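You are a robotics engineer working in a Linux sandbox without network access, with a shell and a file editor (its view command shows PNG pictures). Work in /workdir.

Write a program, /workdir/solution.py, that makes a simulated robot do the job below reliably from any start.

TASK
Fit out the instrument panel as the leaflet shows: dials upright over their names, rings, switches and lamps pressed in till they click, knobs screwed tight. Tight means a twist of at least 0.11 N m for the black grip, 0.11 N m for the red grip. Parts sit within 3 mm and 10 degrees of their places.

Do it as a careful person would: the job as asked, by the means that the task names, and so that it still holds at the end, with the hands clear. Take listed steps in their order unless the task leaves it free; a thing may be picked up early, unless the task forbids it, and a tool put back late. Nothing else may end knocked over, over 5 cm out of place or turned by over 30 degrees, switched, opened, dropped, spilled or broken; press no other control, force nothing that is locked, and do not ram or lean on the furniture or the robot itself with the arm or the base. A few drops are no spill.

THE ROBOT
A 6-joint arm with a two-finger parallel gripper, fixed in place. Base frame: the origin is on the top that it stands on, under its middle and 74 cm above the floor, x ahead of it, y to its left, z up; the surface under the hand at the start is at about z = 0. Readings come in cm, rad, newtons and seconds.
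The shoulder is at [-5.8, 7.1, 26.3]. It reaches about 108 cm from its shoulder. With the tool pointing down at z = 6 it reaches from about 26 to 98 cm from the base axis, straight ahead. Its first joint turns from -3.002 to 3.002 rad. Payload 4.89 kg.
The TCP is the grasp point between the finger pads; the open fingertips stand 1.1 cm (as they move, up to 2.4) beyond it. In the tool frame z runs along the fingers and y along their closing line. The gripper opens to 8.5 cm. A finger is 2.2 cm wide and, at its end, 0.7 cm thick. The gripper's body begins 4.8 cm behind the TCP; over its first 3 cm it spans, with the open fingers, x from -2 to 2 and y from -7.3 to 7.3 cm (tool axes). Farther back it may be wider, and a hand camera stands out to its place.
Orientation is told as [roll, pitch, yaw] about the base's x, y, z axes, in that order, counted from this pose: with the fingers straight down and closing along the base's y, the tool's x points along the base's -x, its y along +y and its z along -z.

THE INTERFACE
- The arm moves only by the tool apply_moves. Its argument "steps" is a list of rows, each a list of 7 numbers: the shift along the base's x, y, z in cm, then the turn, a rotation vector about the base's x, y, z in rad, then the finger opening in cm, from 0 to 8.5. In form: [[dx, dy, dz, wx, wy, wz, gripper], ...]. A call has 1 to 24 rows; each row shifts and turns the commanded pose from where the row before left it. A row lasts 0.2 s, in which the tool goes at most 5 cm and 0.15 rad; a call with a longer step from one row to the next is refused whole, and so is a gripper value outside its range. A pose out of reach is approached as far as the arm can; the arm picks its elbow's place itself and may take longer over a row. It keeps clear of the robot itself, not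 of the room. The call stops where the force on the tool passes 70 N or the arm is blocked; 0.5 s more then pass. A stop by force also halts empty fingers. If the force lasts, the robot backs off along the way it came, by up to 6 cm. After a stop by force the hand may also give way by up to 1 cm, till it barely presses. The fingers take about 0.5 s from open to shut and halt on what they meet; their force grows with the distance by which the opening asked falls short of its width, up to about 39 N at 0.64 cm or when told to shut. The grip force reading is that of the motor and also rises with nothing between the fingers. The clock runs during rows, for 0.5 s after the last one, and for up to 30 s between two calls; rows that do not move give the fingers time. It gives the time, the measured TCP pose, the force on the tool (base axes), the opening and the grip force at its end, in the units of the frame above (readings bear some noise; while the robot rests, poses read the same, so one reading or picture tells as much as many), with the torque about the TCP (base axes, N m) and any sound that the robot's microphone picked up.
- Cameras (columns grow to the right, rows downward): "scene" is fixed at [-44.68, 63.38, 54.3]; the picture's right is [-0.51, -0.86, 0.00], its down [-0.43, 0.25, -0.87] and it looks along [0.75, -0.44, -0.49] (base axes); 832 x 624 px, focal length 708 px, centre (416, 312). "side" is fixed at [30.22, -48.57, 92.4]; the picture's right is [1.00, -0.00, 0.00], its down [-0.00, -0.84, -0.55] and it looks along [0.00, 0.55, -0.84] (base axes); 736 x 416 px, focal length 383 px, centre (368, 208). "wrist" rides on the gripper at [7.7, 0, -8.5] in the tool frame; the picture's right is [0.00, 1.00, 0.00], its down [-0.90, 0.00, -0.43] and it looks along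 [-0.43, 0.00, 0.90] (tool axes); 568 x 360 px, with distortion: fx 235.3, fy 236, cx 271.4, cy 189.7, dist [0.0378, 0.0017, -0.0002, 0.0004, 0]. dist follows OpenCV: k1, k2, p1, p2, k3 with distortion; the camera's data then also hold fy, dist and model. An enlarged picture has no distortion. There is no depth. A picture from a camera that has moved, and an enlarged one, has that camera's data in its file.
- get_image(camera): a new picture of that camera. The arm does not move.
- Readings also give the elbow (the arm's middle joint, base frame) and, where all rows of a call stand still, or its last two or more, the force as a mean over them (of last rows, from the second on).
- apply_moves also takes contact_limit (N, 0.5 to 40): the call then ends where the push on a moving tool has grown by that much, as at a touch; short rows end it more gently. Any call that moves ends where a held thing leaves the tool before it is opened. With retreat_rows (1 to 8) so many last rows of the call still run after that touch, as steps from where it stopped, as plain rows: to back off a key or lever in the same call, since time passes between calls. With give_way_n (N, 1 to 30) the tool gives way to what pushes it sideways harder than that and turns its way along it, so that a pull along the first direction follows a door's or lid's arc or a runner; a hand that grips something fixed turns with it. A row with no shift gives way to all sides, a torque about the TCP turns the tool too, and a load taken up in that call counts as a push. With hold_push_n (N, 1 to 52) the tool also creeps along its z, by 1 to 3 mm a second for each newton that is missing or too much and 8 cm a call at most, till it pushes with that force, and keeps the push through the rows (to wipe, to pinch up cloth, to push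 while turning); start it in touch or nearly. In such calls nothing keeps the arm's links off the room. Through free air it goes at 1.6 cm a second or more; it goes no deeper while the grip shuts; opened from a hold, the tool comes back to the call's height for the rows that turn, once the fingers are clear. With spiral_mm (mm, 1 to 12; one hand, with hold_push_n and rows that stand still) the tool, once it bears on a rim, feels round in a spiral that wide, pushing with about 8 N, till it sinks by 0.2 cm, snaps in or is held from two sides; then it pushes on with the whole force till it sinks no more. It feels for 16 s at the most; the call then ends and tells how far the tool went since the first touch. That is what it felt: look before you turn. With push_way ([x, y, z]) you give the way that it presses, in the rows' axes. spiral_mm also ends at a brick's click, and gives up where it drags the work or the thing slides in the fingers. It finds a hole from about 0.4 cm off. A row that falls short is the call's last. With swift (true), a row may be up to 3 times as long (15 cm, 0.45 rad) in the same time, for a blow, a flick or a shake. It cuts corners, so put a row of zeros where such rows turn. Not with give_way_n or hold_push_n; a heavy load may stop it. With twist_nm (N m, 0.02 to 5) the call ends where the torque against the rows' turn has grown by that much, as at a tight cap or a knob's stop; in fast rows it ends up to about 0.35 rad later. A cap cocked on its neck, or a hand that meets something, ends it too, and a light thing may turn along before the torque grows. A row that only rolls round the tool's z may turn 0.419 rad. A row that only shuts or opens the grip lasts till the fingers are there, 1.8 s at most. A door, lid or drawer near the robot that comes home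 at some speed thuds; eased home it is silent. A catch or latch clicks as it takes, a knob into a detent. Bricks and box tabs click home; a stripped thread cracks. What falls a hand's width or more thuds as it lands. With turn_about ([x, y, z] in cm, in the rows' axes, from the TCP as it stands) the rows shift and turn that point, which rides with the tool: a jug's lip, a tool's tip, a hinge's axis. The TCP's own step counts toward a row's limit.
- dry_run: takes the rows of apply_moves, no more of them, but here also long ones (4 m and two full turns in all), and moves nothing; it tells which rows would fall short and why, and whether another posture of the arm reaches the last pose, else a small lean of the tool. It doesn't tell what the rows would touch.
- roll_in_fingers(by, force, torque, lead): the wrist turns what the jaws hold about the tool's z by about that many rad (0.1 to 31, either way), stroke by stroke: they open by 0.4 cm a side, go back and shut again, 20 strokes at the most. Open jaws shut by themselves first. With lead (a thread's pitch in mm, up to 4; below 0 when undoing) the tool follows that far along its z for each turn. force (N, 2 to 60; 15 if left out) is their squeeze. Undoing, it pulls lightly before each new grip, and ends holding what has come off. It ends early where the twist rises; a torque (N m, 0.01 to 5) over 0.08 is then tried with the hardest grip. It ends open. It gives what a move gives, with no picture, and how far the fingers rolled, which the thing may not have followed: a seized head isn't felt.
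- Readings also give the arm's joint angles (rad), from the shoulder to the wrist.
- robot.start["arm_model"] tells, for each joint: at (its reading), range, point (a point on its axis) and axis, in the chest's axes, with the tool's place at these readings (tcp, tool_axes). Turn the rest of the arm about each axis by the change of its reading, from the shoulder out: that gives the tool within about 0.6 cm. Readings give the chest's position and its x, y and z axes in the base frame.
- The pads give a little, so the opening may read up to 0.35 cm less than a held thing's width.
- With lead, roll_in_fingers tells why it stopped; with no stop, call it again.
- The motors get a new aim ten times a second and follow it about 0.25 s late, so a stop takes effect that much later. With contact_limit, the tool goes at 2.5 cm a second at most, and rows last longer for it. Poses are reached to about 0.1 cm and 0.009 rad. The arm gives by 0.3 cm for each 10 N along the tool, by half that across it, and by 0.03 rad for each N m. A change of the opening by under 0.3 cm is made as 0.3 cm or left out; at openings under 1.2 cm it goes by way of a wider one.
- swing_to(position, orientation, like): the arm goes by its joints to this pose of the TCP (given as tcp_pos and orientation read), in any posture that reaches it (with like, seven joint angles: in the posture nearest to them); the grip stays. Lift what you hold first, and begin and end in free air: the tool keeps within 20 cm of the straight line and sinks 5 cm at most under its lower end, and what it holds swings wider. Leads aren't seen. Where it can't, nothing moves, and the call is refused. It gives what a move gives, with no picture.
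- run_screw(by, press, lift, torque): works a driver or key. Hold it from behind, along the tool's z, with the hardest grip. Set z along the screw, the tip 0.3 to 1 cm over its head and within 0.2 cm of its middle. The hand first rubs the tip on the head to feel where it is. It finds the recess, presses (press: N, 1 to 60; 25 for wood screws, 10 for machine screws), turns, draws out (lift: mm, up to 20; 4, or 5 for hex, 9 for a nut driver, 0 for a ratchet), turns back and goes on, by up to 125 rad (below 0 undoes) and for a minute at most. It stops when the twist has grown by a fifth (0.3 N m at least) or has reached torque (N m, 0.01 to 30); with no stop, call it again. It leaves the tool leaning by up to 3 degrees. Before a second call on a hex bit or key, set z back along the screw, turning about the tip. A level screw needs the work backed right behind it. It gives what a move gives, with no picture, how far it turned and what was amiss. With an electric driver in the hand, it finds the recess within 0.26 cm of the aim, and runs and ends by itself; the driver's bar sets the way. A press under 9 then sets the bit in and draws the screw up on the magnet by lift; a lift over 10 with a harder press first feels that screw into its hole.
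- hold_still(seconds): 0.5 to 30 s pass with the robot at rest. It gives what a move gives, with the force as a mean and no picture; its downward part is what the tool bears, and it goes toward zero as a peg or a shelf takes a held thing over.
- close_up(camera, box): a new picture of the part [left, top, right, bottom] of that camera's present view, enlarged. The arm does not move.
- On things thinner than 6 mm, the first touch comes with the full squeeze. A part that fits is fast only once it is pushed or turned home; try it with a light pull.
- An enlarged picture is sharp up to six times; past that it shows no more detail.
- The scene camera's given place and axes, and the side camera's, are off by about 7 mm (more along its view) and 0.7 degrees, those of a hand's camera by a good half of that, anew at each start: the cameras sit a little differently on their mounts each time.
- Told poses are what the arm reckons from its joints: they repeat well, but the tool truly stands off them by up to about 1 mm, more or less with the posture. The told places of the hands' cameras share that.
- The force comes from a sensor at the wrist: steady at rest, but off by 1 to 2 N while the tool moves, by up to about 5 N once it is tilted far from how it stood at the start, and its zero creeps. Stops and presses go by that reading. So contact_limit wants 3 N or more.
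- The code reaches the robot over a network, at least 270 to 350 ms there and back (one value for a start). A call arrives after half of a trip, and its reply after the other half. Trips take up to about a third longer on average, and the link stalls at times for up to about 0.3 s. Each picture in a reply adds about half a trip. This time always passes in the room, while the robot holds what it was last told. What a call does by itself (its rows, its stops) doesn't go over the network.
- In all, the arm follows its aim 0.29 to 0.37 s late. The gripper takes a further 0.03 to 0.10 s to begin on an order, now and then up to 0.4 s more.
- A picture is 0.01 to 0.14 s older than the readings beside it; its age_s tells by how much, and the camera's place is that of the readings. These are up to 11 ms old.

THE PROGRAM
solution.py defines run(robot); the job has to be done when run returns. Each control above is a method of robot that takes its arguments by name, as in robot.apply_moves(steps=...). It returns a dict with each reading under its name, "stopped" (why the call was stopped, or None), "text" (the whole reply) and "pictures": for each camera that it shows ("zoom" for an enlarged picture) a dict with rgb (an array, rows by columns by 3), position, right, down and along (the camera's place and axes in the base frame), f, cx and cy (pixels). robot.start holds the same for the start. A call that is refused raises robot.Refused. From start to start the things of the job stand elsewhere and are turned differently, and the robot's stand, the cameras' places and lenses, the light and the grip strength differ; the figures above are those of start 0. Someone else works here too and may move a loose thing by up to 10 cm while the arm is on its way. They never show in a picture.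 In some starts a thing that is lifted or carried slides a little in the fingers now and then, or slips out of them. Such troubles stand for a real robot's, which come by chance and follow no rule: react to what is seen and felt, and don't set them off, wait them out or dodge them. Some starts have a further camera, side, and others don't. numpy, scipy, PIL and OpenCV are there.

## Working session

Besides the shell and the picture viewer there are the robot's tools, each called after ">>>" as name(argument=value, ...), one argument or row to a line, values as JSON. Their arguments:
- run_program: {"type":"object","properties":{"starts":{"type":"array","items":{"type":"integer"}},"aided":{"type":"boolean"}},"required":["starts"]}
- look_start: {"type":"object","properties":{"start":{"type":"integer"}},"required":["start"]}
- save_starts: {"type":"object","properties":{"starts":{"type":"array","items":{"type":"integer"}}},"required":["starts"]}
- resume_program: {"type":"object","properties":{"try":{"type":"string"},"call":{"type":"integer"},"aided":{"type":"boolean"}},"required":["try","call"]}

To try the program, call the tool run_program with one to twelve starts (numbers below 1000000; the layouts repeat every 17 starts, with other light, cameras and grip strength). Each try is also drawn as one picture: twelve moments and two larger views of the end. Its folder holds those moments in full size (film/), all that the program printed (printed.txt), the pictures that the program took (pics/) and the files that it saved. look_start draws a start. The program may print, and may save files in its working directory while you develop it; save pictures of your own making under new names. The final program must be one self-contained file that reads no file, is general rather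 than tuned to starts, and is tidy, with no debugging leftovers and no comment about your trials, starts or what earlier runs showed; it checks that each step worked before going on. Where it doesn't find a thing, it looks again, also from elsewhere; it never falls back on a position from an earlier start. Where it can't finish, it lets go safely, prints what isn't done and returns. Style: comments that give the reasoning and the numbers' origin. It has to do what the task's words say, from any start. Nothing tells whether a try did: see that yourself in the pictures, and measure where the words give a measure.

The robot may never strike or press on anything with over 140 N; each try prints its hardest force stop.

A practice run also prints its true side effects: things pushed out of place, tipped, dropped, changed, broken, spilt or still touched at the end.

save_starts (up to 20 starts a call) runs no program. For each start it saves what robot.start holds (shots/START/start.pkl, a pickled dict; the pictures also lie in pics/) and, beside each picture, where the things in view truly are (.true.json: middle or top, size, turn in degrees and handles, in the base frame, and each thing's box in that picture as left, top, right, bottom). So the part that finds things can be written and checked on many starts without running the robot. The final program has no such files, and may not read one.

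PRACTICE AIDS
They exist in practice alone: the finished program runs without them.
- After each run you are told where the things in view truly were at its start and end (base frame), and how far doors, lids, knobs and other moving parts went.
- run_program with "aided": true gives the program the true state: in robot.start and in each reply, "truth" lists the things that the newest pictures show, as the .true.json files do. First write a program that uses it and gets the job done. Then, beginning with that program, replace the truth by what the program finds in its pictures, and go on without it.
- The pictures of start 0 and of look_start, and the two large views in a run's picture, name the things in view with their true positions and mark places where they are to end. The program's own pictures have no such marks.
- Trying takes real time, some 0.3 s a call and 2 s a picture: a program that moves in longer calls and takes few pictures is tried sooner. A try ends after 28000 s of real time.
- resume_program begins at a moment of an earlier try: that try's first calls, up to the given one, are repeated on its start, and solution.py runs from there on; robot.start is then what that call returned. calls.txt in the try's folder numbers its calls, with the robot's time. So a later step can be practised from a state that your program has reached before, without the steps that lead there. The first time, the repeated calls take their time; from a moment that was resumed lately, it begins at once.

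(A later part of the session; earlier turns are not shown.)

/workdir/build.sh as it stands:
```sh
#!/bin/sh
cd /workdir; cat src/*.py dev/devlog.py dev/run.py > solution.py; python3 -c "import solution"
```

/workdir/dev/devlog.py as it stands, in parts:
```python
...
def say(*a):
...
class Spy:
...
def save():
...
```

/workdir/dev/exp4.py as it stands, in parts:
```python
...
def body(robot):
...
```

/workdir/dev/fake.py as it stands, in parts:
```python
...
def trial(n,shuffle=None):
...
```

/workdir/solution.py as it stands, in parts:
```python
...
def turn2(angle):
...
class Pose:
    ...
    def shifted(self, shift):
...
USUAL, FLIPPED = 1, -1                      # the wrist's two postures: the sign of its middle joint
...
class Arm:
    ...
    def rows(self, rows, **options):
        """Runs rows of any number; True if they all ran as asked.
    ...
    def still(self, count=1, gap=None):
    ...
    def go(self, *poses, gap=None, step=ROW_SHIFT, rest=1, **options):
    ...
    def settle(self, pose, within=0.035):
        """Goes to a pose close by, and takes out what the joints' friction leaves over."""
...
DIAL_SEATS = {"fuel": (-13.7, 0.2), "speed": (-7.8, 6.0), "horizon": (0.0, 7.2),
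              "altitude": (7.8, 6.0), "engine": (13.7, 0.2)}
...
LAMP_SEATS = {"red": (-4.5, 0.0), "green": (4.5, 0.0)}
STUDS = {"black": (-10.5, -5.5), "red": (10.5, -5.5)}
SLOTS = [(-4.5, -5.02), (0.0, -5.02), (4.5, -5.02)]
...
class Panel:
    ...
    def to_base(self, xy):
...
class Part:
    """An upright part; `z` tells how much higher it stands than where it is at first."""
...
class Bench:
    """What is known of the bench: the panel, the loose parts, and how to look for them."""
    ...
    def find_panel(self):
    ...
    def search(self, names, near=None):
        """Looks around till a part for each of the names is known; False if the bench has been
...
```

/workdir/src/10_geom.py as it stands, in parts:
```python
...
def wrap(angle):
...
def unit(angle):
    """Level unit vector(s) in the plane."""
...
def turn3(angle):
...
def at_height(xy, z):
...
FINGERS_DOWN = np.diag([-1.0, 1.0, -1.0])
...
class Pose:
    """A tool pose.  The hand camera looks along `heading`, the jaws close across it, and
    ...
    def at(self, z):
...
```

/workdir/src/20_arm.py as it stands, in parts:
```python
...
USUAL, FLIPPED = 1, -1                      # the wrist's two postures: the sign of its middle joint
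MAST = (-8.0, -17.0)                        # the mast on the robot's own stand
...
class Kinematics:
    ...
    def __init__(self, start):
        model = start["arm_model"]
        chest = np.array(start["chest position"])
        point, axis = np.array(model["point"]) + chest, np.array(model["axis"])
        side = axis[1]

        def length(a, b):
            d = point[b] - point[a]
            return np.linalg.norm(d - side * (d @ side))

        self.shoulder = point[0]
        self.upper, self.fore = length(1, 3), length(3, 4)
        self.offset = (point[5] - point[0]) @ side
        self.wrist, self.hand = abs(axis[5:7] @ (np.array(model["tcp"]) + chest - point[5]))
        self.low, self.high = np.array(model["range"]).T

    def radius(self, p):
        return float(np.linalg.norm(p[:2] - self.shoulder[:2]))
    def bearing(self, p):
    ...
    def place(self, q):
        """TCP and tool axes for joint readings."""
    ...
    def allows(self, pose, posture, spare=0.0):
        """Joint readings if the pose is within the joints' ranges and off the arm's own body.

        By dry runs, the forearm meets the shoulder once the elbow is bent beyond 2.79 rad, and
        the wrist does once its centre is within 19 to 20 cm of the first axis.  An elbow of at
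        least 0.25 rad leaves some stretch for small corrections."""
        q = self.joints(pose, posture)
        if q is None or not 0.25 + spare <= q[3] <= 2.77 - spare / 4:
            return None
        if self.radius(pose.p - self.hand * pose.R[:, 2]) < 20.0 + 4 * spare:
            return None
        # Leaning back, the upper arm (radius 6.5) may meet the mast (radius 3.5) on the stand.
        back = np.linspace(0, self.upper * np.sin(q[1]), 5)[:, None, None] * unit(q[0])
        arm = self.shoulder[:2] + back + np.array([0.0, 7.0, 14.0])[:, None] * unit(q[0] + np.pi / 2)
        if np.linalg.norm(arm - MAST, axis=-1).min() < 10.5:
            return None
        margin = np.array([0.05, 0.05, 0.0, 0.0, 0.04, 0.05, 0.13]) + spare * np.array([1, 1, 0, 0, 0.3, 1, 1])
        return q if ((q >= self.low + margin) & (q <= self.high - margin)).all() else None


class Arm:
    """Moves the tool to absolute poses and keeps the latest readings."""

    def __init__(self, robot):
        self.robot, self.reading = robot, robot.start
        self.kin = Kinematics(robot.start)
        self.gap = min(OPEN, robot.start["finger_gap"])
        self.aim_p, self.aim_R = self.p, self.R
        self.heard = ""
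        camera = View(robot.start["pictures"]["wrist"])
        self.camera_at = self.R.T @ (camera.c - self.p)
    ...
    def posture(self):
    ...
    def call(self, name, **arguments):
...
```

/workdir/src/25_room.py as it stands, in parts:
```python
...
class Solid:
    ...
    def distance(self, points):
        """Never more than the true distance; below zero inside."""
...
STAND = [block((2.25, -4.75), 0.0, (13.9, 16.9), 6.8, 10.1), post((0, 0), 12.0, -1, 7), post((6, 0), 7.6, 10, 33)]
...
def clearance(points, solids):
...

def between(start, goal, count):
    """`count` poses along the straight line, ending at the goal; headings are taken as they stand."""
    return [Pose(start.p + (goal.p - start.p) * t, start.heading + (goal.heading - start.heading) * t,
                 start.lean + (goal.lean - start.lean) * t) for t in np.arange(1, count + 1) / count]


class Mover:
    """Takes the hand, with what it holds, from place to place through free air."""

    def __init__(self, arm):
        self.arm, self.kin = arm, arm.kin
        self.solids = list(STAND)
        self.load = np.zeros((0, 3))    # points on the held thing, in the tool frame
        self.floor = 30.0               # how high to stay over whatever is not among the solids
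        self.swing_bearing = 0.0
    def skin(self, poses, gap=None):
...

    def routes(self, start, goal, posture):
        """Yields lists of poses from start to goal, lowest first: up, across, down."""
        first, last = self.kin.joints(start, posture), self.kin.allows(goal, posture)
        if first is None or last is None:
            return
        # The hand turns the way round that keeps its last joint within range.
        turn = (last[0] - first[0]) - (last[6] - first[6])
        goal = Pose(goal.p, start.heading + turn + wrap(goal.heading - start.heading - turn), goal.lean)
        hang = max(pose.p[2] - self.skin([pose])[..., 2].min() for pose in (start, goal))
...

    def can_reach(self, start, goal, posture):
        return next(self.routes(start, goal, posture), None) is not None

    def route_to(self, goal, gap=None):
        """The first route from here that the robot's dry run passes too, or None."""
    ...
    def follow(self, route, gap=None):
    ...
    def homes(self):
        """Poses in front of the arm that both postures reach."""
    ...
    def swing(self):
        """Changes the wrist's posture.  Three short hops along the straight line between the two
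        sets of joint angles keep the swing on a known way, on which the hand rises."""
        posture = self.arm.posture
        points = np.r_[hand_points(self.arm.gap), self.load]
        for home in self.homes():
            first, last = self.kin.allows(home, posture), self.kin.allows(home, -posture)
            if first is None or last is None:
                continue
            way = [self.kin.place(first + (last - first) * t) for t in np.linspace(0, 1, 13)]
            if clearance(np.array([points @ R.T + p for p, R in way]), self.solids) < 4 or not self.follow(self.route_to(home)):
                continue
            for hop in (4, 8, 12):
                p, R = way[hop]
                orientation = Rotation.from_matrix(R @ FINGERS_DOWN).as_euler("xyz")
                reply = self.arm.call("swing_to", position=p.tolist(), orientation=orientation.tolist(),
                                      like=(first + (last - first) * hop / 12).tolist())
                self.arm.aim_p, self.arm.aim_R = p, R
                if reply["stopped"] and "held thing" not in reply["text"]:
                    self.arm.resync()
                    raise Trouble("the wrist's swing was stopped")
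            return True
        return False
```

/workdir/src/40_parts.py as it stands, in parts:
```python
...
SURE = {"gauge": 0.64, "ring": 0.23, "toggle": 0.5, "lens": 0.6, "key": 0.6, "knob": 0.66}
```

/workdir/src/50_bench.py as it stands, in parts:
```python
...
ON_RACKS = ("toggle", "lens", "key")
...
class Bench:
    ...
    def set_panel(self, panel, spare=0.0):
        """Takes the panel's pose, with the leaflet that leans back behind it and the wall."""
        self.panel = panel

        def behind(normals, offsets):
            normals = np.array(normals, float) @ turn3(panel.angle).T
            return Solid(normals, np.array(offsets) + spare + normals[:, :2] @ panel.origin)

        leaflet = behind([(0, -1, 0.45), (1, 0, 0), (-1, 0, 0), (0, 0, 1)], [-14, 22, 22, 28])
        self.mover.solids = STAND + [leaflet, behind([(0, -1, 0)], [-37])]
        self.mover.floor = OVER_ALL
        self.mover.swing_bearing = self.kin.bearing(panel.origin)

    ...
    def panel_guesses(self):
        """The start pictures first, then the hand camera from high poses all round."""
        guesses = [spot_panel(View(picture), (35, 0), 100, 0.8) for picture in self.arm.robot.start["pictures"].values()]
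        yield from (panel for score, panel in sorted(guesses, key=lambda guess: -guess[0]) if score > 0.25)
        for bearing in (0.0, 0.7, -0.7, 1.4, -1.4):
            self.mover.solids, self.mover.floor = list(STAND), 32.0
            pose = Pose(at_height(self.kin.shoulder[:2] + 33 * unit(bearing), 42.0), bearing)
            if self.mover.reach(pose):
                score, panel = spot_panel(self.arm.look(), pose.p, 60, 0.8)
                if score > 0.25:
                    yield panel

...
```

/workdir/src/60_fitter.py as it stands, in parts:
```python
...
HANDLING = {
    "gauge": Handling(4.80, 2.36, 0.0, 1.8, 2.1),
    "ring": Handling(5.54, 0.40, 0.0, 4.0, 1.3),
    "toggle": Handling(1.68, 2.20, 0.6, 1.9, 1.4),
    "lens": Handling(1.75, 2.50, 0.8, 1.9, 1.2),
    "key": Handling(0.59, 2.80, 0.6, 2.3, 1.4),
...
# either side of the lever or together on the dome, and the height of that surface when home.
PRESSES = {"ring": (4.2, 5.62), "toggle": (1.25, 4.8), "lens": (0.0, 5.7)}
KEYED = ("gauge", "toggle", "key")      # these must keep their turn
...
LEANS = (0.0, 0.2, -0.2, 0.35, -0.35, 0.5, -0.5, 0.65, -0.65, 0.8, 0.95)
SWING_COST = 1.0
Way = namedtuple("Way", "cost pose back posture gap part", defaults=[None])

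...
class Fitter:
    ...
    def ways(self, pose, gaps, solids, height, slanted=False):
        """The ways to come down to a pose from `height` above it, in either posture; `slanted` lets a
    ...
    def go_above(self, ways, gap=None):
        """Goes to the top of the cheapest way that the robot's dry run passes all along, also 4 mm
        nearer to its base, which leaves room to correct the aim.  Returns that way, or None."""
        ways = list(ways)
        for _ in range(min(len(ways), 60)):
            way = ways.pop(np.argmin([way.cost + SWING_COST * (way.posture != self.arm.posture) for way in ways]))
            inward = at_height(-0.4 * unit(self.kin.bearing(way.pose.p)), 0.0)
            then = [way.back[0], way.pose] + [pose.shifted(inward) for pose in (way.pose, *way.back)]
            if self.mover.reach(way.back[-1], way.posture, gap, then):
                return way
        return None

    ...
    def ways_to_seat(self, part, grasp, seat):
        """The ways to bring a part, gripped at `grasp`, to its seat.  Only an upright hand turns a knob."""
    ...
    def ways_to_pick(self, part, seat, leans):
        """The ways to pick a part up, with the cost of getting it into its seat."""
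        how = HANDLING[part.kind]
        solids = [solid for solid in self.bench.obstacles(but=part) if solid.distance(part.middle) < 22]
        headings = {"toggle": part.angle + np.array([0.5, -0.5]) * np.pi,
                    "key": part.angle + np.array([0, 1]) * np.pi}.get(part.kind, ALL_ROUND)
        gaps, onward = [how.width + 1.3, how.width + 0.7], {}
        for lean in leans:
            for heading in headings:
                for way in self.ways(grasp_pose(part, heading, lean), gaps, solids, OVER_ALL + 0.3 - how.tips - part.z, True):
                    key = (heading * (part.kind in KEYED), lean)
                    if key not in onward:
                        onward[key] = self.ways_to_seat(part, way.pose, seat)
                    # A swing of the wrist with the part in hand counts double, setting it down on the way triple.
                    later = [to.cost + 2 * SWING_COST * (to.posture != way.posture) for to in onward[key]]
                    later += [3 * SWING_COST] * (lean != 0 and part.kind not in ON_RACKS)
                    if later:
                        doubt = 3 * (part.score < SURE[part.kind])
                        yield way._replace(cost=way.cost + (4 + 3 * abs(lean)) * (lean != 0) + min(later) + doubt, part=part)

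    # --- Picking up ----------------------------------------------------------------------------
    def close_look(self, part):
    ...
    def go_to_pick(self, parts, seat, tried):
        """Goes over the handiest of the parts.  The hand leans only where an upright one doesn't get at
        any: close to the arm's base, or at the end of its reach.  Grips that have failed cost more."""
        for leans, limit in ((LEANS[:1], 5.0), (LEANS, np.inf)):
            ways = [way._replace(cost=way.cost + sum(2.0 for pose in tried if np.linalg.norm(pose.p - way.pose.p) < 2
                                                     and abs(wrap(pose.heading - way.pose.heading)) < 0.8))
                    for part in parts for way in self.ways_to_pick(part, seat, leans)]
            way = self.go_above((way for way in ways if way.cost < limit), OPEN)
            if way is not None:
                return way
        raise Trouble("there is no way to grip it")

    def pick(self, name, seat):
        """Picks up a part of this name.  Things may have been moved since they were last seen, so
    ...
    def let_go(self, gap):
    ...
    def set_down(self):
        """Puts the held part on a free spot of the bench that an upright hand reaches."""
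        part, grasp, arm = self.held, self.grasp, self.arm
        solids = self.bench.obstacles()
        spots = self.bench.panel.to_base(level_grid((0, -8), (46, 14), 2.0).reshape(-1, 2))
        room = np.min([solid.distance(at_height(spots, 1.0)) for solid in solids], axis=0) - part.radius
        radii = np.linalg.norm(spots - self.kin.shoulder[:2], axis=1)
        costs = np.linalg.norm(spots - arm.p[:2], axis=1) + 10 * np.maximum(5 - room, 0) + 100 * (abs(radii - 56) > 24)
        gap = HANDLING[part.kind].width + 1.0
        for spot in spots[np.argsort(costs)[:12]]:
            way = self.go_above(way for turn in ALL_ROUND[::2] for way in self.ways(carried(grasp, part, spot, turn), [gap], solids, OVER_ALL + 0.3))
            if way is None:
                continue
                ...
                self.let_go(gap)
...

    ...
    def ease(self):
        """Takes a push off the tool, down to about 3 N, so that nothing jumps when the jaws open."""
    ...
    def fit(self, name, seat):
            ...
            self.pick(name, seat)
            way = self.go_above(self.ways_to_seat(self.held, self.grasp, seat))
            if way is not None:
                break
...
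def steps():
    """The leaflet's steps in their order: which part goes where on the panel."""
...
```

```bash
cd /workdir && python3 - <<'EOF'
def sub(path, old, new, count=1):
    s=open(path).read(); assert old in s, (path, old[:60]); open(path,'w').write(s.replace(old,new,count))
sub('src/20_arm.py','''        self.low, self.high = np.array(model["range"]).T
''','''        self.low, self.high = np.array(model["range"]).T
        self.tall = []      # solids high enough for the forearm and the wrist to meet
''')
sub('src/20_arm.py','''        """Joint readings if the pose is within the joints' ranges and off the arm's own body.
''','''        """Joint readings if the pose is within the joints' ranges, with the arm off itself and the room.
''')
sub('src/20_arm.py','''        # Leaning back, the upper arm (radius 6.5) may meet the mast (radius 3.5) on the stand.
        back = np.linspace(0, self.upper * np.sin(q[1]), 5)[:, None, None] * unit(q[0])
        arm = self.shoulder[:2] + back + np.array([0.0, 7.0, 14.0])[:, None] * unit(q[0] + np.pi / 2)
        if np.linalg.norm(arm - MAST, axis=-1).min() < 10.5:
            return None
        margin = np.array([0.05, 0.05, 0.0, 0.0, 0.04, 0.05, 0.13]) + spare * np.array([1, 1, 0, 0, 0.3, 1, 1])
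        return q if ((q >= self.low + margin) & (q <= self.high - margin)).all() else None
''','''        margin = np.array([0.05, 0.05, 0.0, 0.0, 0.04, 0.05, 0.13]) + spare * np.array([1, 1, 0, 0, 0.3, 1, 1])
        if ((q < self.low + margin) | (q > self.high - margin)).any():
            return None
        out, side, up = turn3(q[0]).T
        elbow = self.shoulder + self.upper * (out * np.sin(q[1]) + up * np.cos(q[1]))
        # Leaning back, the upper arm (radius 6.5) may meet the mast (radius 3.5) on the stand.
        upper = np.linspace(self.shoulder, elbow, 5)[:, None] + np.array([0.0, 7.0, 14.0])[:, None] * side
        if np.linalg.norm(upper[..., :2] - MAST, axis=-1).min() < 10.5:
            return None
        # The forearm's end and the wrist (radius 5.5) are level with the top of the leaflet when the hand is low.
        fore = out * np.sin(q[1] + q[3]) + up * np.cos(q[1] + q[3])
        wrist = elbow + self.fore * fore + np.r_[np.array([-3.0, 2.0, 8.0, self.offset])[:, None] * side, [-7 * fore, -14 * fore]]
        return q if all(solid.distance(wrist).min() > 6.5 + 8 * spare for solid in self.tall) else None
''')
sub('src/50_bench.py','''        self.mover.solids = STAND + [leaflet, behind([(0, -1, 0)], [-37])]
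''','''        self.kin.tall = [leaflet, behind([(0, -1, 0)], [-37])]
        self.mover.solids = STAND + self.kin.tall
''')
sub('src/50_bench.py','''            self.mover.solids, self.mover.floor = list(STAND), 32.0''','''            self.kin.tall, self.mover.solids, self.mover.floor = [], list(STAND), 32.0''')
s=open('src/25_room.py').read()
a=s.index('def between('); b=s.index('class Mover')
s=s[:a]+'''def between(start, goal, count=None):
    """Poses along the straight line, ending at the goal, by default a row apart; headings are taken
    as they stand."""
    shift, turn, tilt = goal.p - start.p, goal.heading - start.heading, goal.lean - start.lean
    count = count or int(np.ceil(max(np.linalg.norm(shift) / 4.2, np.hypot(turn, tilt) / 0.135) - 1e-6))
    return [Pose(start.p + shift * t, start.heading + turn * t, start.lean + tilt * t) for t in np.arange(1, count + 1) / count]


'''+s[b:]
a=s.index('    def routes('); b=s.index('    def can_reach(')
s=s[:a]+'''    def round_base(self, start, goal, inner, outer):
        """A way that first gets the hand upright between two distances from the first axis, where it
        is free to turn, and follows an arc there."""
        axis = self.kin.shoulder[:2]
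        ends = [Pose([np.clip(self.kin.radius(pose.p), inner, outer), self.kin.bearing(pose.p), pose.p[2]], pose.heading)
                for pose in (start, goal)]
        length = np.linalg.norm((ends[1].p - ends[0].p) * [1, max(ends[0].p[0], ends[1].p[0]), 1])
        count = int(max(length / 4.2, abs(goal.heading - start.heading) / 0.135)) + 1
        arc = [Pose(at_height(axis + pose.p[0] * unit(pose.p[1]), pose.p[2]), pose.heading) for pose in ends[:1] + between(*ends, count)]
        return between(start, arc[0]) + arc[1:] + between(arc[-1], goal)

    def routes(self, start, goal, posture):
        """Yields lists of poses from start to goal, lowest first: up, across, down."""
        first, last = self.kin.joints(start, posture), self.kin.allows(goal, posture)
        if first is None or last is None:
            return
        # The hand turns the way round that keeps its last joint within range.
        turn = (last[0] - first[0]) - (last[6] - first[6])
        goal = Pose(goal.p, start.heading + turn + wrap(goal.heading - start.heading - turn), goal.lean)
        low = self.floor - min(self.skin([Pose((0, 0, 0), 0.0, lean)])[..., 2].min() for lean in (start.lean, goal.lean))
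        room = min(1.2, clearance(self.skin([start, goal]), self.solids) - 0.1)
        for rise in ((0, 0), (0, 2), (2, 0), (2, 2), (0, 4.5), (4.5, 0), (4.5, 4.5), (0, 8), (8, 0), (8, 8), (13, 13), (18, 18)):
            up, over = start.at(max(start.p[2], low + rise[0])), goal.at(max(goal.p[2], low + rise[1]))
            for inner in (None, 25.0, 31.0, 37.0):
                across = between(up, over) if inner is None else self.round_base(up, over, inner, 85.0 if posture == USUAL else 52.0)
                route = between(start, up) + across + between(over, goal) or [goal]
                if self.passes(start, route, posture, room):
                    yield route

    def passes(self, start, route, posture, room):
        before = self.kin.joints(start, posture)
        for pose in route:
            joints = self.kin.allows(pose, posture, -0.04)
            if joints is None or abs(joints - before).max() > 1.0:
                return False
            before = joints
        fine = [pose for a, b in zip([start] + route, route) for pose in between(a, b, 2)]
        return clearance(self.skin(fine), self.solids) > room

'''+s[b:]
s=s.replace('''        """Changes the wrist's posture.  Three short hops along the straight line between the two
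        sets of joint angles keep the swing on a known way, on which the hand rises."""''','''        """Changes the wrist's posture.  Hops along the straight line between the two sets of joint
        angles keep the swing on a known way, on which the hand rises.  Half way the tool lies
        level, and swing_to takes a held thing past there only in a short hop."""''')
s=s.replace('''            way = [self.kin.place(first + (last - first) * t) for t in np.linspace(0, 1, 13)]
            if clearance(np.array([points @ R.T + p for p, R in way]), self.solids) < 4 or not self.follow(self.route_to(home)):
                continue
            for hop in (4, 8, 12):
                p, R = way[hop]
                orientation = Rotation.from_matrix(R @ FINGERS_DOWN).as_euler("xyz")
                reply = self.arm.call("swing_to", position=p.tolist(), orientation=orientation.tolist(),
                                      like=(first + (last - first) * hop / 12).tolist())
''','''            way = [self.kin.place(joints) for joints in np.linspace(first, last, 13)]
            if clearance(np.array([points @ R.T + p for p, R in way]), self.solids) < 4 or not self.follow(self.route_to(home)):
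                continue
            for share in (0.33, 0.47, 0.53, 0.67, 1.0) if len(self.load) else (0.33, 0.67, 1.0):
                joints = first + (last - first) * share
                p, R = self.kin.place(joints)
                orientation = Rotation.from_matrix(R @ FINGERS_DOWN).as_euler("xyz")
                reply = self.arm.call("swing_to", position=p.tolist(), orientation=orientation.tolist(), like=joints.tolist())
''')
open('src/25_room.py','w').write(s)
sub('src/60_fitter.py','''                    # A swing of the wrist with the part in hand counts double, setting it down on the way triple.
                    later = [to.cost + 2 * SWING_COST * (to.posture != way.posture) for to in onward[key]]
                    later += [3 * SWING_COST] * (lean != 0 and part.kind not in ON_RACKS)
                    if later:
                        doubt = 3 * (part.score < SURE[part.kind])
                        yield way._replace(cost=way.cost + (4 + 3 * abs(lean)) * (lean != 0) + min(later) + doubt, part=part)
''','''                    later = [to.cost + LOADED_SWING_COST * (to.posture != way.posture) for to in onward[key]]
                    later += [REGRIP_COST] * (part.kind not in ON_RACKS)
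                    if later:
                        doubt = 3 * (part.score < SURE[part.kind])
                        yield way._replace(cost=way.cost + (LEAN_COST + 3 * abs(lean)) * (lean != 0) + min(later) + doubt, part=part)
''')
sub('src/60_fitter.py','''SWING_COST = 1.0
''','''# What to put up with, in rising order: a swing to the wrist's other posture, a leaning hand, setting a
# part down to grip it anew, and a swing with the part in hand, which takes it 30 cm high.
SWING_COST, LEAN_COST, REGRIP_COST, LOADED_SWING_COST = 1.0, 2.5, 4.5, 9.0
''')
sub('src/60_fitter.py','''(LEANS[:1], 5.0)''','''(LEANS[:1], LEAN_COST + 1)''')
sub('src/60_fitter.py','''            way = ways.pop(np.argmin([way.cost + SWING_COST * (way.posture != self.arm.posture) for way in ways]))''','''            way = ways.pop(np.argmin([way.cost + swing * (way.posture != self.arm.posture) for way in ways]))''')
sub('src/60_fitter.py','''        ways = list(ways)
''','''        ways, swing = list(ways), SWING_COST if self.held is None else LOADED_SWING_COST
''')
sub('src/60_fitter.py','''            way = self.go_above(self.ways_to_seat(self.held, self.grasp, seat))
''','''            way = self.go_above(way for way in self.ways_to_seat(self.held, self.grasp, seat)
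                                if way.posture == arm.posture or self.held.kind in ON_RACKS)
''')
sub('src/60_fitter.py','''100 * (abs(radii - 56) > 24)''','''100 * (abs(radii - 43) > 11)''')
sub('src/60_fitter.py','''"toggle": (1.25, 4.8)''','''"toggle": (1.25, 5.05)''')
EOF
./build.sh; (for l in 0,1,2,3,4,5,6,7 8,9,10,11,12,13,14,15,16; do python3 dev/fake.py $l > /tmp/fk2_$l.txt 2>&1 & done; wait; cat /tmp/fk2_*.txt | sed -E 's/\(0\.[0-9]\)//g')
```

```text
0 8s swings 5 t 570 g sw gF sw g g g r r r r sw rF sw t~0.20(4.4) t~0.20(4.1) t~0.20(3.3) l l k(4.6) DOWN sw kF kF kF
1 10s swings 4 t 573 g sw gF gF gF gF rF rF rF rF rF~-0.35(3.8) tF~0.20(4.3) sw t~0.20(4.8) t~0.20(3.4) l sw lF kF sw k(4.8) DOWN k(4.5) DOWN k(4.5) DOWN !!red knob: its seat is out of reach k
2 8s swings 3 t 541 g g sw gF gF gF rF rF rF rF rF sw t~0.20(4.4) t~0.20(4.1) t~0.20(3.3) l l k(4.6) DOWN sw kF kF kF
3 8s swings 2 t 513 g g g g~-0.20(3.3) g r r r r~0.20(3.2) sw rF sw t(1.6) t(1.4) t~-0.35(4.0) l l k k~0.35(8.1) DOWN k k
4 10s swings 4 t 590 g g g g sw gF rF rF rF rF rF~0.35(3.7) tF~0.20(4.5) sw t~0.20(4.8) t~0.20(3.4) l sw lF kF sw k(4.8) DOWN k(4.5) DOWN k(4.5) DOWN !!red knob: its seat is out of reach k
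5 10s swings 4 t 587 g g g g sw gF rF rF rF rF rF~0.20(3.2) tF~0.20(4.5) sw t~0.20(4.8) t~0.20(3.4) l sw lF kF sw k(4.8) DOWN k(4.5) DOWN k(4.5) DOWN !!red knob: its seat is out of reach k
6 7s swings 3 t 513 g sw gF gF gF gF rF rF rF sw r r~0.65(4.8) t~0.20(4.3) t~0.35(4.8) t~0.35(3.9) sw lF lF kF kF kF
7 8s swings 3 t 538 g g g g g r r r r sw rF sw t~0.20(4.4) t~0.20(4.1) t~0.20(3.3) l l k(4.6) DOWN sw kF kF kF
8 9s swings 3 t 542 g g~-0.50(4.2) sw gF gF gF rF rF rF rF rF sw t~0.20(4.4) t~0.20(4.1) t~0.20(3.3) l l k(4.6) DOWN sw kF kF kF
9 8s swings 3 t 553 g g~0.50(4.1) sw gF gF gF rF rF rF rF rF sw t~0.20(4.4) t~0.20(4.1) t~0.20(3.3) l l k(4.6) DOWN sw kF kF kF
10 11s swings 2 t 519 g g g g~-0.20(3.3) g r r r~0.20(3.2) r~0.20(3.2) sw rF sw t(1.6) t(1.4) t~-0.35(4.0) l l k k~-0.35(8.2) DOWN k k
11 5s swings 2 t 523 g g g g~-0.20(3.3) g r r r r sw rF sw t(1.6) t(1.4) t~0.35(4.0) l l k k~-0.35(8.2) DOWN k k
12 9s swings 1 t 512 g g~0.50(4.1) g g g r r r r r t~0.20(4.1) t~0.20(4.1) t~0.20(3.3) l l k(4.6) DOWN sw kF kF kF
13 9s swings 4 t 597 g g g g sw gF rF rF rF rF rF~-0.50(4.2) tF~0.20(4.4) sw t~0.20(4.8) t~0.20(3.4) l sw lF kF sw k(4.8) DOWN k(4.5) DOWN k(4.5) DOWN !!red knob: its seat is out of reach k
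14 10s swings 0 t 469 g g g g g r r r~0.35(3.7) r~0.50(4.1) r~0.80(5.0) t(1.2) t(1.3) t l l k k k
15 8s swings 3 t 552 g sw gF gF gF gF rF rF rF rF rF sw t~0.20(4.4) t~0.20(4.1) t~0.20(3.3) l l k(4.6) DOWN sw kF kF kF
16 9s swings 3 t 543 g g~-0.50(4.1) g g g r r r r sw rF sw t~0.20(4.4) t~0.20(4.1) t~0.20(3.3) l l k(4.6) DOWN sw kF kF kF
```

```bash
cd /workdir && python3 - <<'EOF'
def sub(path, old, new, count=1):
    s=open(path).read(); assert old in s, (path, old[:60]); open(path,'w').write(s.replace(old,new,count))
sub('src/60_fitter.py','''(LEAN_COST + 3 * abs(lean))''','''(LEAN_COST + 6 * lean ** 2)''')
sub('src/60_fitter.py','''        for spot in spots[np.argsort(costs)[:12]]:
''','''        handy = (spot for spot in spots[np.argsort(costs)] if all(
            self.kin.allows(Pose(at_height(spot, 2.0), self.kin.bearing(spot) + 1.2), posture, 0.1) is not None for posture in (USUAL, FLIPPED)))
        for _, spot in zip(range(12), handy):
''')
sub('src/60_fitter.py',''' + 100 * (abs(radii - 43) > 11)''','')
sub('src/60_fitter.py','''        radii = np.linalg.norm(spots - self.kin.shoulder[:2], axis=1)
''','')
EOF
cat > dev/exp6.py <<'EOF'

_fp=Bench.find_panel
def fp(self):
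    _fp(self); EXTRA['panel']=(self.panel.origin,self.panel.angle); EXTRA['white']=self.white
Bench.find_panel=fp
def print(*a): say('==',*a); SHORT.append(' '.join(str(x) for x in a))
SHORT=[]
def probe(arm,tag):
    pose=arm.pose; side=pose.R[:,1]; out=[]; f0=arm.force; p0=arm.p
    for s in (1,-1):
        arm.go(pose.shifted(s*0.25*side),step=0.125,rest=2)
        out.append('%+d: F %s moved %.2f dz %.2f'%(s,(arm.force-f0)@np.c_[side,[0,0,1]].round(1),(arm.p-p0)@side,arm.p[2]-p0[2]))
    arm.go(pose)
    print('   probe',tag,out)
def exp(robot):
    F=Fitter(robot); B=F.bench; arm=F.arm
    B.find_panel(); B.search([n for n,_ in steps()])
    for name,seat,off in (('black knob',STUDS['black'],(0.75,0)),('toggle',SLOTS[0],(2.2,0)),('starter key',(0,0),(0,2.0)),('red lens',LAMP_SEATS['red'],(0,1.6)),('fuel gauge',DIAL_SEATS['fuel'],(0.7,0)),('bezel ring',DIAL_SEATS['fuel'],(0.7,0))):
        print(name); seat=B.panel.to_base(seat)
        F.pick(name,seat); part=F.held; how=HANDLING[part.kind]
        way=F.go_above(F.ways_to_seat(part,F.grasp,seat)); top=way.back[-1]
        d=at_height(turn2(B.panel.angle)@off,0.)
        arm.settle(top.shifted(d)); arm.go(arm.pose.at(way.pose.p[2]),step=.15,contact_limit=5,rest=0)
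        print('  on the rim at %.2f'%(arm.p[2]-way.pose.p[2]),arm.force); 
        arm.rows(arm.still(3),hold_push_n=3); probe(arm,'rim')
        arm.go(arm.pose.at(top.p[2])); arm.settle(top)
        arm.go(arm.pose.at(way.pose.p[2]-.2),step=.15,contact_limit=5,rest=0)
        print('  in at %.2f'%(arm.p[2]-way.pose.p[2]),arm.force); probe(arm,'in')
        arm.rows(arm.still(3),hold_push_n=10,spiral_mm=4,push_way=[0,0,-1]); print('  spiral %.2f'%(arm.p[2]-way.pose.p[2]),arm.reading['stopped'],arm.reading['text'].count('two sides'))
        F.ease(); probe(arm,'after spiral')
        F.let_go(way.gap); F.rise(11.5)
        F.close_look(Part(name,seat,B.panel.angle,z=how.rise))
def run(robot):
    try: exp(Spy(robot))
    finally:
        save(); open('short.txt','w').write('\n'.join(SHORT)+'\n')
EOF
cat src/*.py dev/devlog.py dev/exp6.py > solution.py; python3 dev/fake.py 1,14 | sed -E 's/\(0\.[0-9]\)//g'
```

```text
1 9s swings 4 t 573 g sw gF gF gF gF rF rF rF rF rF~-0.35(3.5) tF~0.20(3.9) sw t~0.20(4.4) t~0.20(3.0) l sw lF kF sw k(4.8) DOWN k(4.5) DOWN k(4.5) DOWN !!red knob: its seat is out of reach k
14 9s swings 2 t 495 g g g g g r r r~0.35(3.3) r~0.50(4.1) sw rF~-0.50(4.6) sw t(1.6) t(1.3) t l l k k k
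```

>>> run_program(
  starts=[1017],
  aided=true,
)

```text
start 1017: the program ran to its end; ended at 509 s after 296 calls; force stops 0; side effects: none; picture: runs/016_start1017/film.png
truly, at the start (base frame, cm): fuel gauge middle [36.1, 49.9, 1.7], turned -67.0 degrees; speed gauge middle [14.2, 52.0, 1.7], turned -120.0 degrees; horizon gauge middle [22.2, 54.3, 1.7], turned -106.0 degrees; altitude gauge middle [35.5, 64.8, 1.7], turned -50.0 degrees; engine gauge middle [26.6, 63.5, 1.7], turned -123.0 degrees; starter key middle [43.5, -2.0, 2.6], turned -90.0 degrees; bezel ring middle [22.7, 8.0, 0.8], turned -71.0 degrees; bezel ring middle [17.4, -5.6, 0.8], turned -81.0 degrees; bezel ring middle [33.3, -18.1, 0.8], turned -91.0 degrees; bezel ring middle [36.7, 5.3, 0.8], turned -87.0 degrees; bezel ring middle [27.4, -5.0, 0.8], turned -81.0 degrees; toggle middle [43.5, 66.5, 2.6], turned -90.0 degrees; toggle middle [43.5, 62.0, 2.6], turned -90.0 degrees; toggle middle [43.5, 57.5, 2.6], turned -90.0 degrees; red lens middle [43.5, -6.5, 2.4], turned -90.0 degrees; green lens middle [43.5, 2.5, 2.4], turned -90.0 degrees
truly, at the end (base frame, cm): fuel gauge middle [33.7, 43.7, 3.5], turned -89.0 degrees; speed gauge middle [14.2, 52.0, 1.7], turned -120.0 degrees; horizon gauge middle [22.2, 54.3, 1.7], turned -106.0 degrees; altitude gauge middle [35.5, 64.8, 1.7], turned -50.0 degrees; engine gauge middle [26.6, 63.5, 1.7], turned -123.0 degrees; starter key middle [33.6, 30.0, 4.9], turned -90.0 degrees; bezel ring middle [22.7, 8.0, 0.8], turned -71.0 degrees; bezel ring middle [17.4, -5.6, 0.8], turned -81.0 degrees; bezel ring middle [33.3, -18.1, 0.8], turned -91.0 degrees; bezel ring middle [33.7, 43.7, 4.9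], turned -87.0 degrees; bezel ring middle [27.4, -5.0, 0.8], turned -81.0 degrees; toggle middle [28.5, 34.5, 4.5], turned -90.0 degrees; toggle middle [43.5, 62.0, 2.6], turned -90.0 degrees; toggle middle [43.5, 57.5, 2.6], turned -90.0 degrees; red lens middle [33.5, 34.5, 4.4], turned -89.0 degrees; green lens middle [43.5, 2.5, 2.4], turned -90.0 degrees
```

```bash
cd /workdir && grep -v "seen" runs/016_start1017/short.txt | sed -E 's/([0-9]\.[0-9]{2})[0-9]+/\1/g' | cut -c1-170; grep -A2 "spiral_mm" runs/016_start1017/trace.txt | grep ">>" | cut -c1-140
```

```text
panel [33.48 30.04] 4.71 [ 0.48  -0.08  0.17   0.00  0.00  -0.00] 0.89 6
black knob
  on the rim at 0.61 [-0.6 -0.4  0.7]
   probe rim ['+1: F [-0.86  0.27 ] moved 0.25 dz -0.01', '-1: F [0.28 0.18] moved -0.18 dz -0.03']
  in at 0.12 [-0.9 -0.7  0.1]
   probe in ['+1: F [-7.88  0.79 ] moved 0.02 dz 0.00', '-1: F [ 9.42 -0.55 ] moved -0.00 dz 0.00']
  spiral 0.11 stopped in row 3: it sank and bears again, or is held from two sides; the commanded pose is now the measured one 1
   probe after spiral ['+1: F [-4.11  0.28 ] moved 0.05 dz 0.00', '-1: F [ 7.48 -1.26] moved -0.06 dz 0.07']
toggle
  on the rim at 1.50 [ 0.4 -0.6 -0.5]
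   probe rim ['+1: F [-0.78  0.32] moved 0.21 dz 0.01', '-1: F [ 1.53 -0.61] moved -0.17 dz 0.03']
  in at 0.14 [ 0.7 -0.4 -0.5]
   probe in ['+1: F [-6.91  1.26] moved 0.07 dz 0.00', '-1: F [ 1.93 -0.21] moved -0.09 dz 0.01']
  spiral 0.01 stopped in row 3: it sank and bears again, or is held from two sides; the commanded pose is now the measured one 1
   probe after spiral ['+1: F [-6.67  1.16] moved 0.01 dz 0.00', '-1: F [ 6.2  -1.32] moved -0.01 dz 0.00']
starter key
  on the rim at 1.12 [ 0.4 -1.1  0.3]
   probe rim ['+1: F [-0.68 -0.24] moved 0.15 dz -0.03', '-1: F [0.57 0.03] moved -0.19 dz -0.01']
  in at 0.00 [ 0.1 -0.8  0. ]
   probe in ['+1: F [-2.34 -0.67] moved 0.16 dz 0.01', '-1: F [5.42 1.48] moved -0.02 dz -0.01']
  spiral 0.02 stopped in row 3: it sank and bears again, or is held from two sides; the commanded pose is now the measured one 1
   probe after spiral ['+1: F [-2.62 -0.65] moved 0.14 dz -0.01', '-1: F [5.55 1.17] moved -0.02 dz -0.02']
red lens
  on the rim at 1.19 [ 0.1 -1.3 -0.1]
   probe rim ['+1: F [-0.87  2.19] moved 0.25 dz 0.00', '-1: F [3.  1.7] moved -0.13 dz 0.02']
  in at 0.12 [ 0.1 -1.   0.1]
   probe in ['+1: F [-5.93  0.43] moved 0.02 dz 0.00', '-1: F [ 3.8  -0.95] moved -0.15 dz 0.03']
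  spiral 0.13 stopped in row 3: it sank and bears again, or is held from two sides; the commanded pose is now the measured one 1
   probe after spiral ['+1: F [-3.3  -0.22] moved 0.11 dz -0.02', '-1: F [ 8.25 -1.11] moved -0.03 dz 0.01']
fuel gauge
  on the rim at 2.20 [ 0.2  0.2 -0.3]
   probe rim ['+1: F [-1.72  1.62] moved 0.15 dz 0.00', '-1: F [1.05 1.16 ] moved -0.23 dz 0.04']
  in at -0.02 [ 0.2 -0.3  0. ]
   probe in ['+1: F [-3.88  0.33] moved 0.08 dz 0.01', '-1: F [5.30 0.11 ] moved -0.09 dz 0.05']
  spiral -0.02 None 0
   probe after spiral ['+1: F [-8.96  0.69 ] moved 0.02 dz 0.02', '-1: F [ 6.58 -1.27 ] moved -0.11 dz 0.00']
bezel ring
  on the rim at 1.21 [-0.5 -0.8  0.5]
   probe rim ['+1: F [-0.79 -0.61] moved 0.23 dz -0.06', '-1: F [2.24 0.37] moved -0.21 dz -0.02']
  in at 0.27 [ 0.1 -1.3 -0.7]
   probe in ['+1: F [-8.09  0.46] moved 0.08 dz -0.04', '-1: F [3.4  0.39] moved -0.10 dz 0.04']
  spiral 0.13 stopped in row 3: it sank and bears again, or is held from two sides; the commanded pose is now the measured one 1
   probe after spiral ['+1: F [-5.28  0.19] moved 0.10 dz 0.00', '-1: F [5.35 0.32] moved -0.05 dz 0.04']
    >> the tool went since the first touch: [-0.01, -0.01, 0.0]
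    >> stopped in row 3: it sank and bears again, or is held from two sides; the commanded pose is now the measured one
    >> the tool went since the first touch: [0.0, 0.05, -0.09]
    >> heard: snap
    >> the tool went since the first touch: [-0.02, -0.16, 0.01]
    >> stopped in row 3: it sank and bears again, or is held from two sides; the commanded pose is now the measured one
    >> the tool went since the first touch: [-0.02, -0.13, 0.03]
    >> stopped in row 3: it sank and bears again, or is held from two sides; the commanded pose is now the measured one
    >> the tool went since the first touch: [-0.14, 0.12, 0.0]
    >> the tool went since the first touch: [0.0, -0.13, 0.04]
    >> stopped in row 3: it sank and bears again, or is held from two sides; the commanded pose is now the measured one
```

```bash
cd /workdir && cat > dev/t18.py <<'EOF'
from fake import *
import builtins; pr=builtins.print; builtins.print=lambda *a,**k:None
og=Fitter.go_to_pick
def g(self,parts,seat,tried):
    if parts[0].name=='red knob':
        W=list(self.ways_to_pick(parts[0],seat,[0.])); pr(parts[0].xy.round(1),self.kin.radius(parts[0].xy),sorted((round(w.cost,1),w.posture) for w in W)[:40:4])
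        F=[w for w in W if w.posture<0]
        if F: pr([[self.mover.can_reach(h,w.back[-1],-1) for h in self.mover.homes()] for w in F[:3]], len(self.ways_to_seat(parts[0],F[0].pose,seat)))
    return og(self,parts,seat,tried)
Fitter.go_to_pick=g
pr(trial(1)[-80:])
EOF
python3 dev/t18.py
```

```text
[41.5 51.5] 62.55310144189495 [(np.float64(4.8), 1), (np.float64(4.8), 1), (np.float64(4.8), 1), (np.float64(5.3), 1), (np.float64(5.3), 1), (np.float64(5.3), 1), (np.float64(6.5), 1), (np.float64(6.9), 1)]
[37.5 56. ] 64.25255247848135 [(np.float64(4.5), 1), (np.float64(4.5), 1), (np.float64(4.6), 1), (np.float64(4.6), 1), (np.float64(4.7), 1), (np.float64(4.8), 1), (np.float64(5.0), 1), (np.float64(5.1), 1), (np.float64(5.1), 1), (np.float64(5.1), 1)]
[37.5 56. ] 64.25255247848135 [(np.float64(4.5), 1), (np.float64(4.5), 1), (np.float64(4.6), 1), (np.float64(4.6), 1), (np.float64(4.7), 1), (np.float64(4.8), 1), (np.float64(5.0), 1), (np.float64(5.1), 1), (np.float64(5.1), 1), (np.float64(5.1), 1)]
 k(4.8) DOWN k(4.5) DOWN k(4.5) DOWN !!red knob: its seat is out of reach k(0.2)
```

```bash
cd /workdir && ls -la && ls -la src dev && cat build.sh && wc -l src/*.py
```

```text
total 124
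drwxr-xr-x  9 agent agent  4096 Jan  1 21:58 .
drwxr-xr-x 22 root  root   4096 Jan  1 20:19 ..
drwxr-xr-x  3 agent agent  4096 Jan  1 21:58 bak
-rwxr-xr-x  1 agent agent   105 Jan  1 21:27 build.sh
drwxr-xr-x  2 agent agent  4096 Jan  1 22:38 dev
drwxr-xr-x  2 agent agent  4096 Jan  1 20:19 pics
drwxr-xr-x 32 agent agent  4096 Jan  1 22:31 runs
drwxr-xr-x 19 agent agent  4096 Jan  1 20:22 shots
-rw-r--r--  1 agent agent 85476 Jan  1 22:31 solution.py
drwxr-xr-x  2 agent agent  4096 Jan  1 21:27 src
drwxr-xr-x  3 agent agent  4096 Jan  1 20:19 start0
dev:
total 5028
drwxr-xr-x 2 agent agent    4096 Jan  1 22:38 .
drwxr-xr-x 9 agent agent    4096 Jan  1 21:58 ..
-rw-r--r-- 1 agent agent    2136 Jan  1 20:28 base.py
-rw-r--r-- 1 agent agent     228 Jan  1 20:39 cal1.pkl
-rw-r--r-- 1 agent agent    2403 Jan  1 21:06 devlog.py
-rw-r--r-- 1 agent agent    2306 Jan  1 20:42 exp1.py
-rw-r--r-- 1 agent agent    3557 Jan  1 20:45 exp2.py
-rw-r--r-- 1 agent agent    1000 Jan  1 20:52 exp3.py
-rw-r--r-- 1 agent agent    1685 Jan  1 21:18 exp4.py
-rw-r--r-- 1 agent agent    1319 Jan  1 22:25 exp5.py
-rw-r--r-- 1 agent agent    2083 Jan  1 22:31 exp6.py
-rw-r--r-- 1 agent agent    3093 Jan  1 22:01 fake.py
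-rw-r--r-- 1 agent agent     645 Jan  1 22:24 held.py
-rw-r--r-- 1 agent agent    1131 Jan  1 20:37 kin.py
-rw-r--r-- 1 agent agent     940 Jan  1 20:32 lay.py
-rw-r--r-- 1 agent agent  677484 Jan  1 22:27 m1.png
-rw-r--r-- 1 agent agent 2280046 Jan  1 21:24 m2.png
-rw-r--r-- 1 agent agent 2017928 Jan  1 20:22 m3.png
-rw-r--r-- 1 agent agent     757 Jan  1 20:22 mont.py
-rw-r--r-- 1 agent agent    1096 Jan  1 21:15 prod.py
-rw-r--r-- 1 agent agent    2129 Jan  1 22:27 ringdata.py
-rw-r--r-- 1 agent agent     353 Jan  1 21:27 run.py
-rw-r--r-- 1 agent agent    1079 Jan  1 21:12 show.py
-rw-r--r-- 1 agent agent    1060 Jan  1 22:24 slides.py
-rw-r--r-- 1 agent agent     824 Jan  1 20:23 summ.py
-rw-r--r-- 1 agent agent     386 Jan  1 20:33 t1.py
-rw-r--r-- 1 agent agent    2111 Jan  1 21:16 t10.py
-rw-r--r-- 1 agent agent     705 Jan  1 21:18 t11.py
-rw-r--r-- 1 agent agent     672 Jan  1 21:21 t12.py
-rw-r--r-- 1 agent agent     847 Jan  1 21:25 t13.py
-rw-r--r-- 1 agent agent     601 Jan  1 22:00 t14.py
-rw-r--r-- 1 agent agent    1224 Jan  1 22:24 t15.py
-rw-r--r-- 1 agent agent     809 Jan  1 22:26 t16.py
-rw-r--r-- 1 agent agent     646 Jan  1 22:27 t17.py
-rw-r--r-- 1 agent agent     605 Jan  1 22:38 t18.py
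-rw-r--r-- 1 agent agent    3522 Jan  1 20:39 t2.py
-rw-r--r-- 1 agent agent    1260 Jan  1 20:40 t3.py
-rw-r--r-- 1 agent agent    1392 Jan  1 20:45 t4.py
-rw-r--r-- 1 agent agent     430 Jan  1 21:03 t5.py
-rw-r--r-- 1 agent agent     544 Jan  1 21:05 t6.py
-rw-r--r-- 1 agent agent     680 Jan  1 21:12 t7.py
-rw-r--r-- 1 agent agent    1516 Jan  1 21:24 t8.py
-rw-r--r-- 1 agent agent    1228 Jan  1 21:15 t9.py
-rw-r--r-- 1 agent agent    1660 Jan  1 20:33 vis.py

src:
total 100
drwxr-xr-x 2 agent agent  4096 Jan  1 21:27 .
drwxr-xr-x 9 agent agent  4096 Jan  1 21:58 ..
-rw-r--r-- 1 agent agent  5886 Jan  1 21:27 10_geom.py
-rw-r--r-- 1 agent agent 12006 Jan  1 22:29 20_arm.py
-rw-r--r-- 1 agent agent 10183 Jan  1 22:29 25_room.py
-rw-r--r-- 1 agent agent  8497 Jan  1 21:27 30_panel.py
-rw-r--r-- 1 agent agent 14802 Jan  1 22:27 40_parts.py
-rw-r--r-- 1 agent agent  9137 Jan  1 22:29 50_bench.py
-rw-r--r-- 1 agent agent 20479 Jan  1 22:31 60_fitter.py
#!/bin/sh
cd /workdir; cat src/*.py dev/devlog.py dev/run.py > solution.py; python3 -c "import solution"
  151 src/10_geom.py
  248 src/20_arm.py
  184 src/25_room.py
  163 src/30_panel.py
  282 src/40_parts.py
  168 src/50_bench.py
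  382 src/60_fitter.py
 1578 total
```

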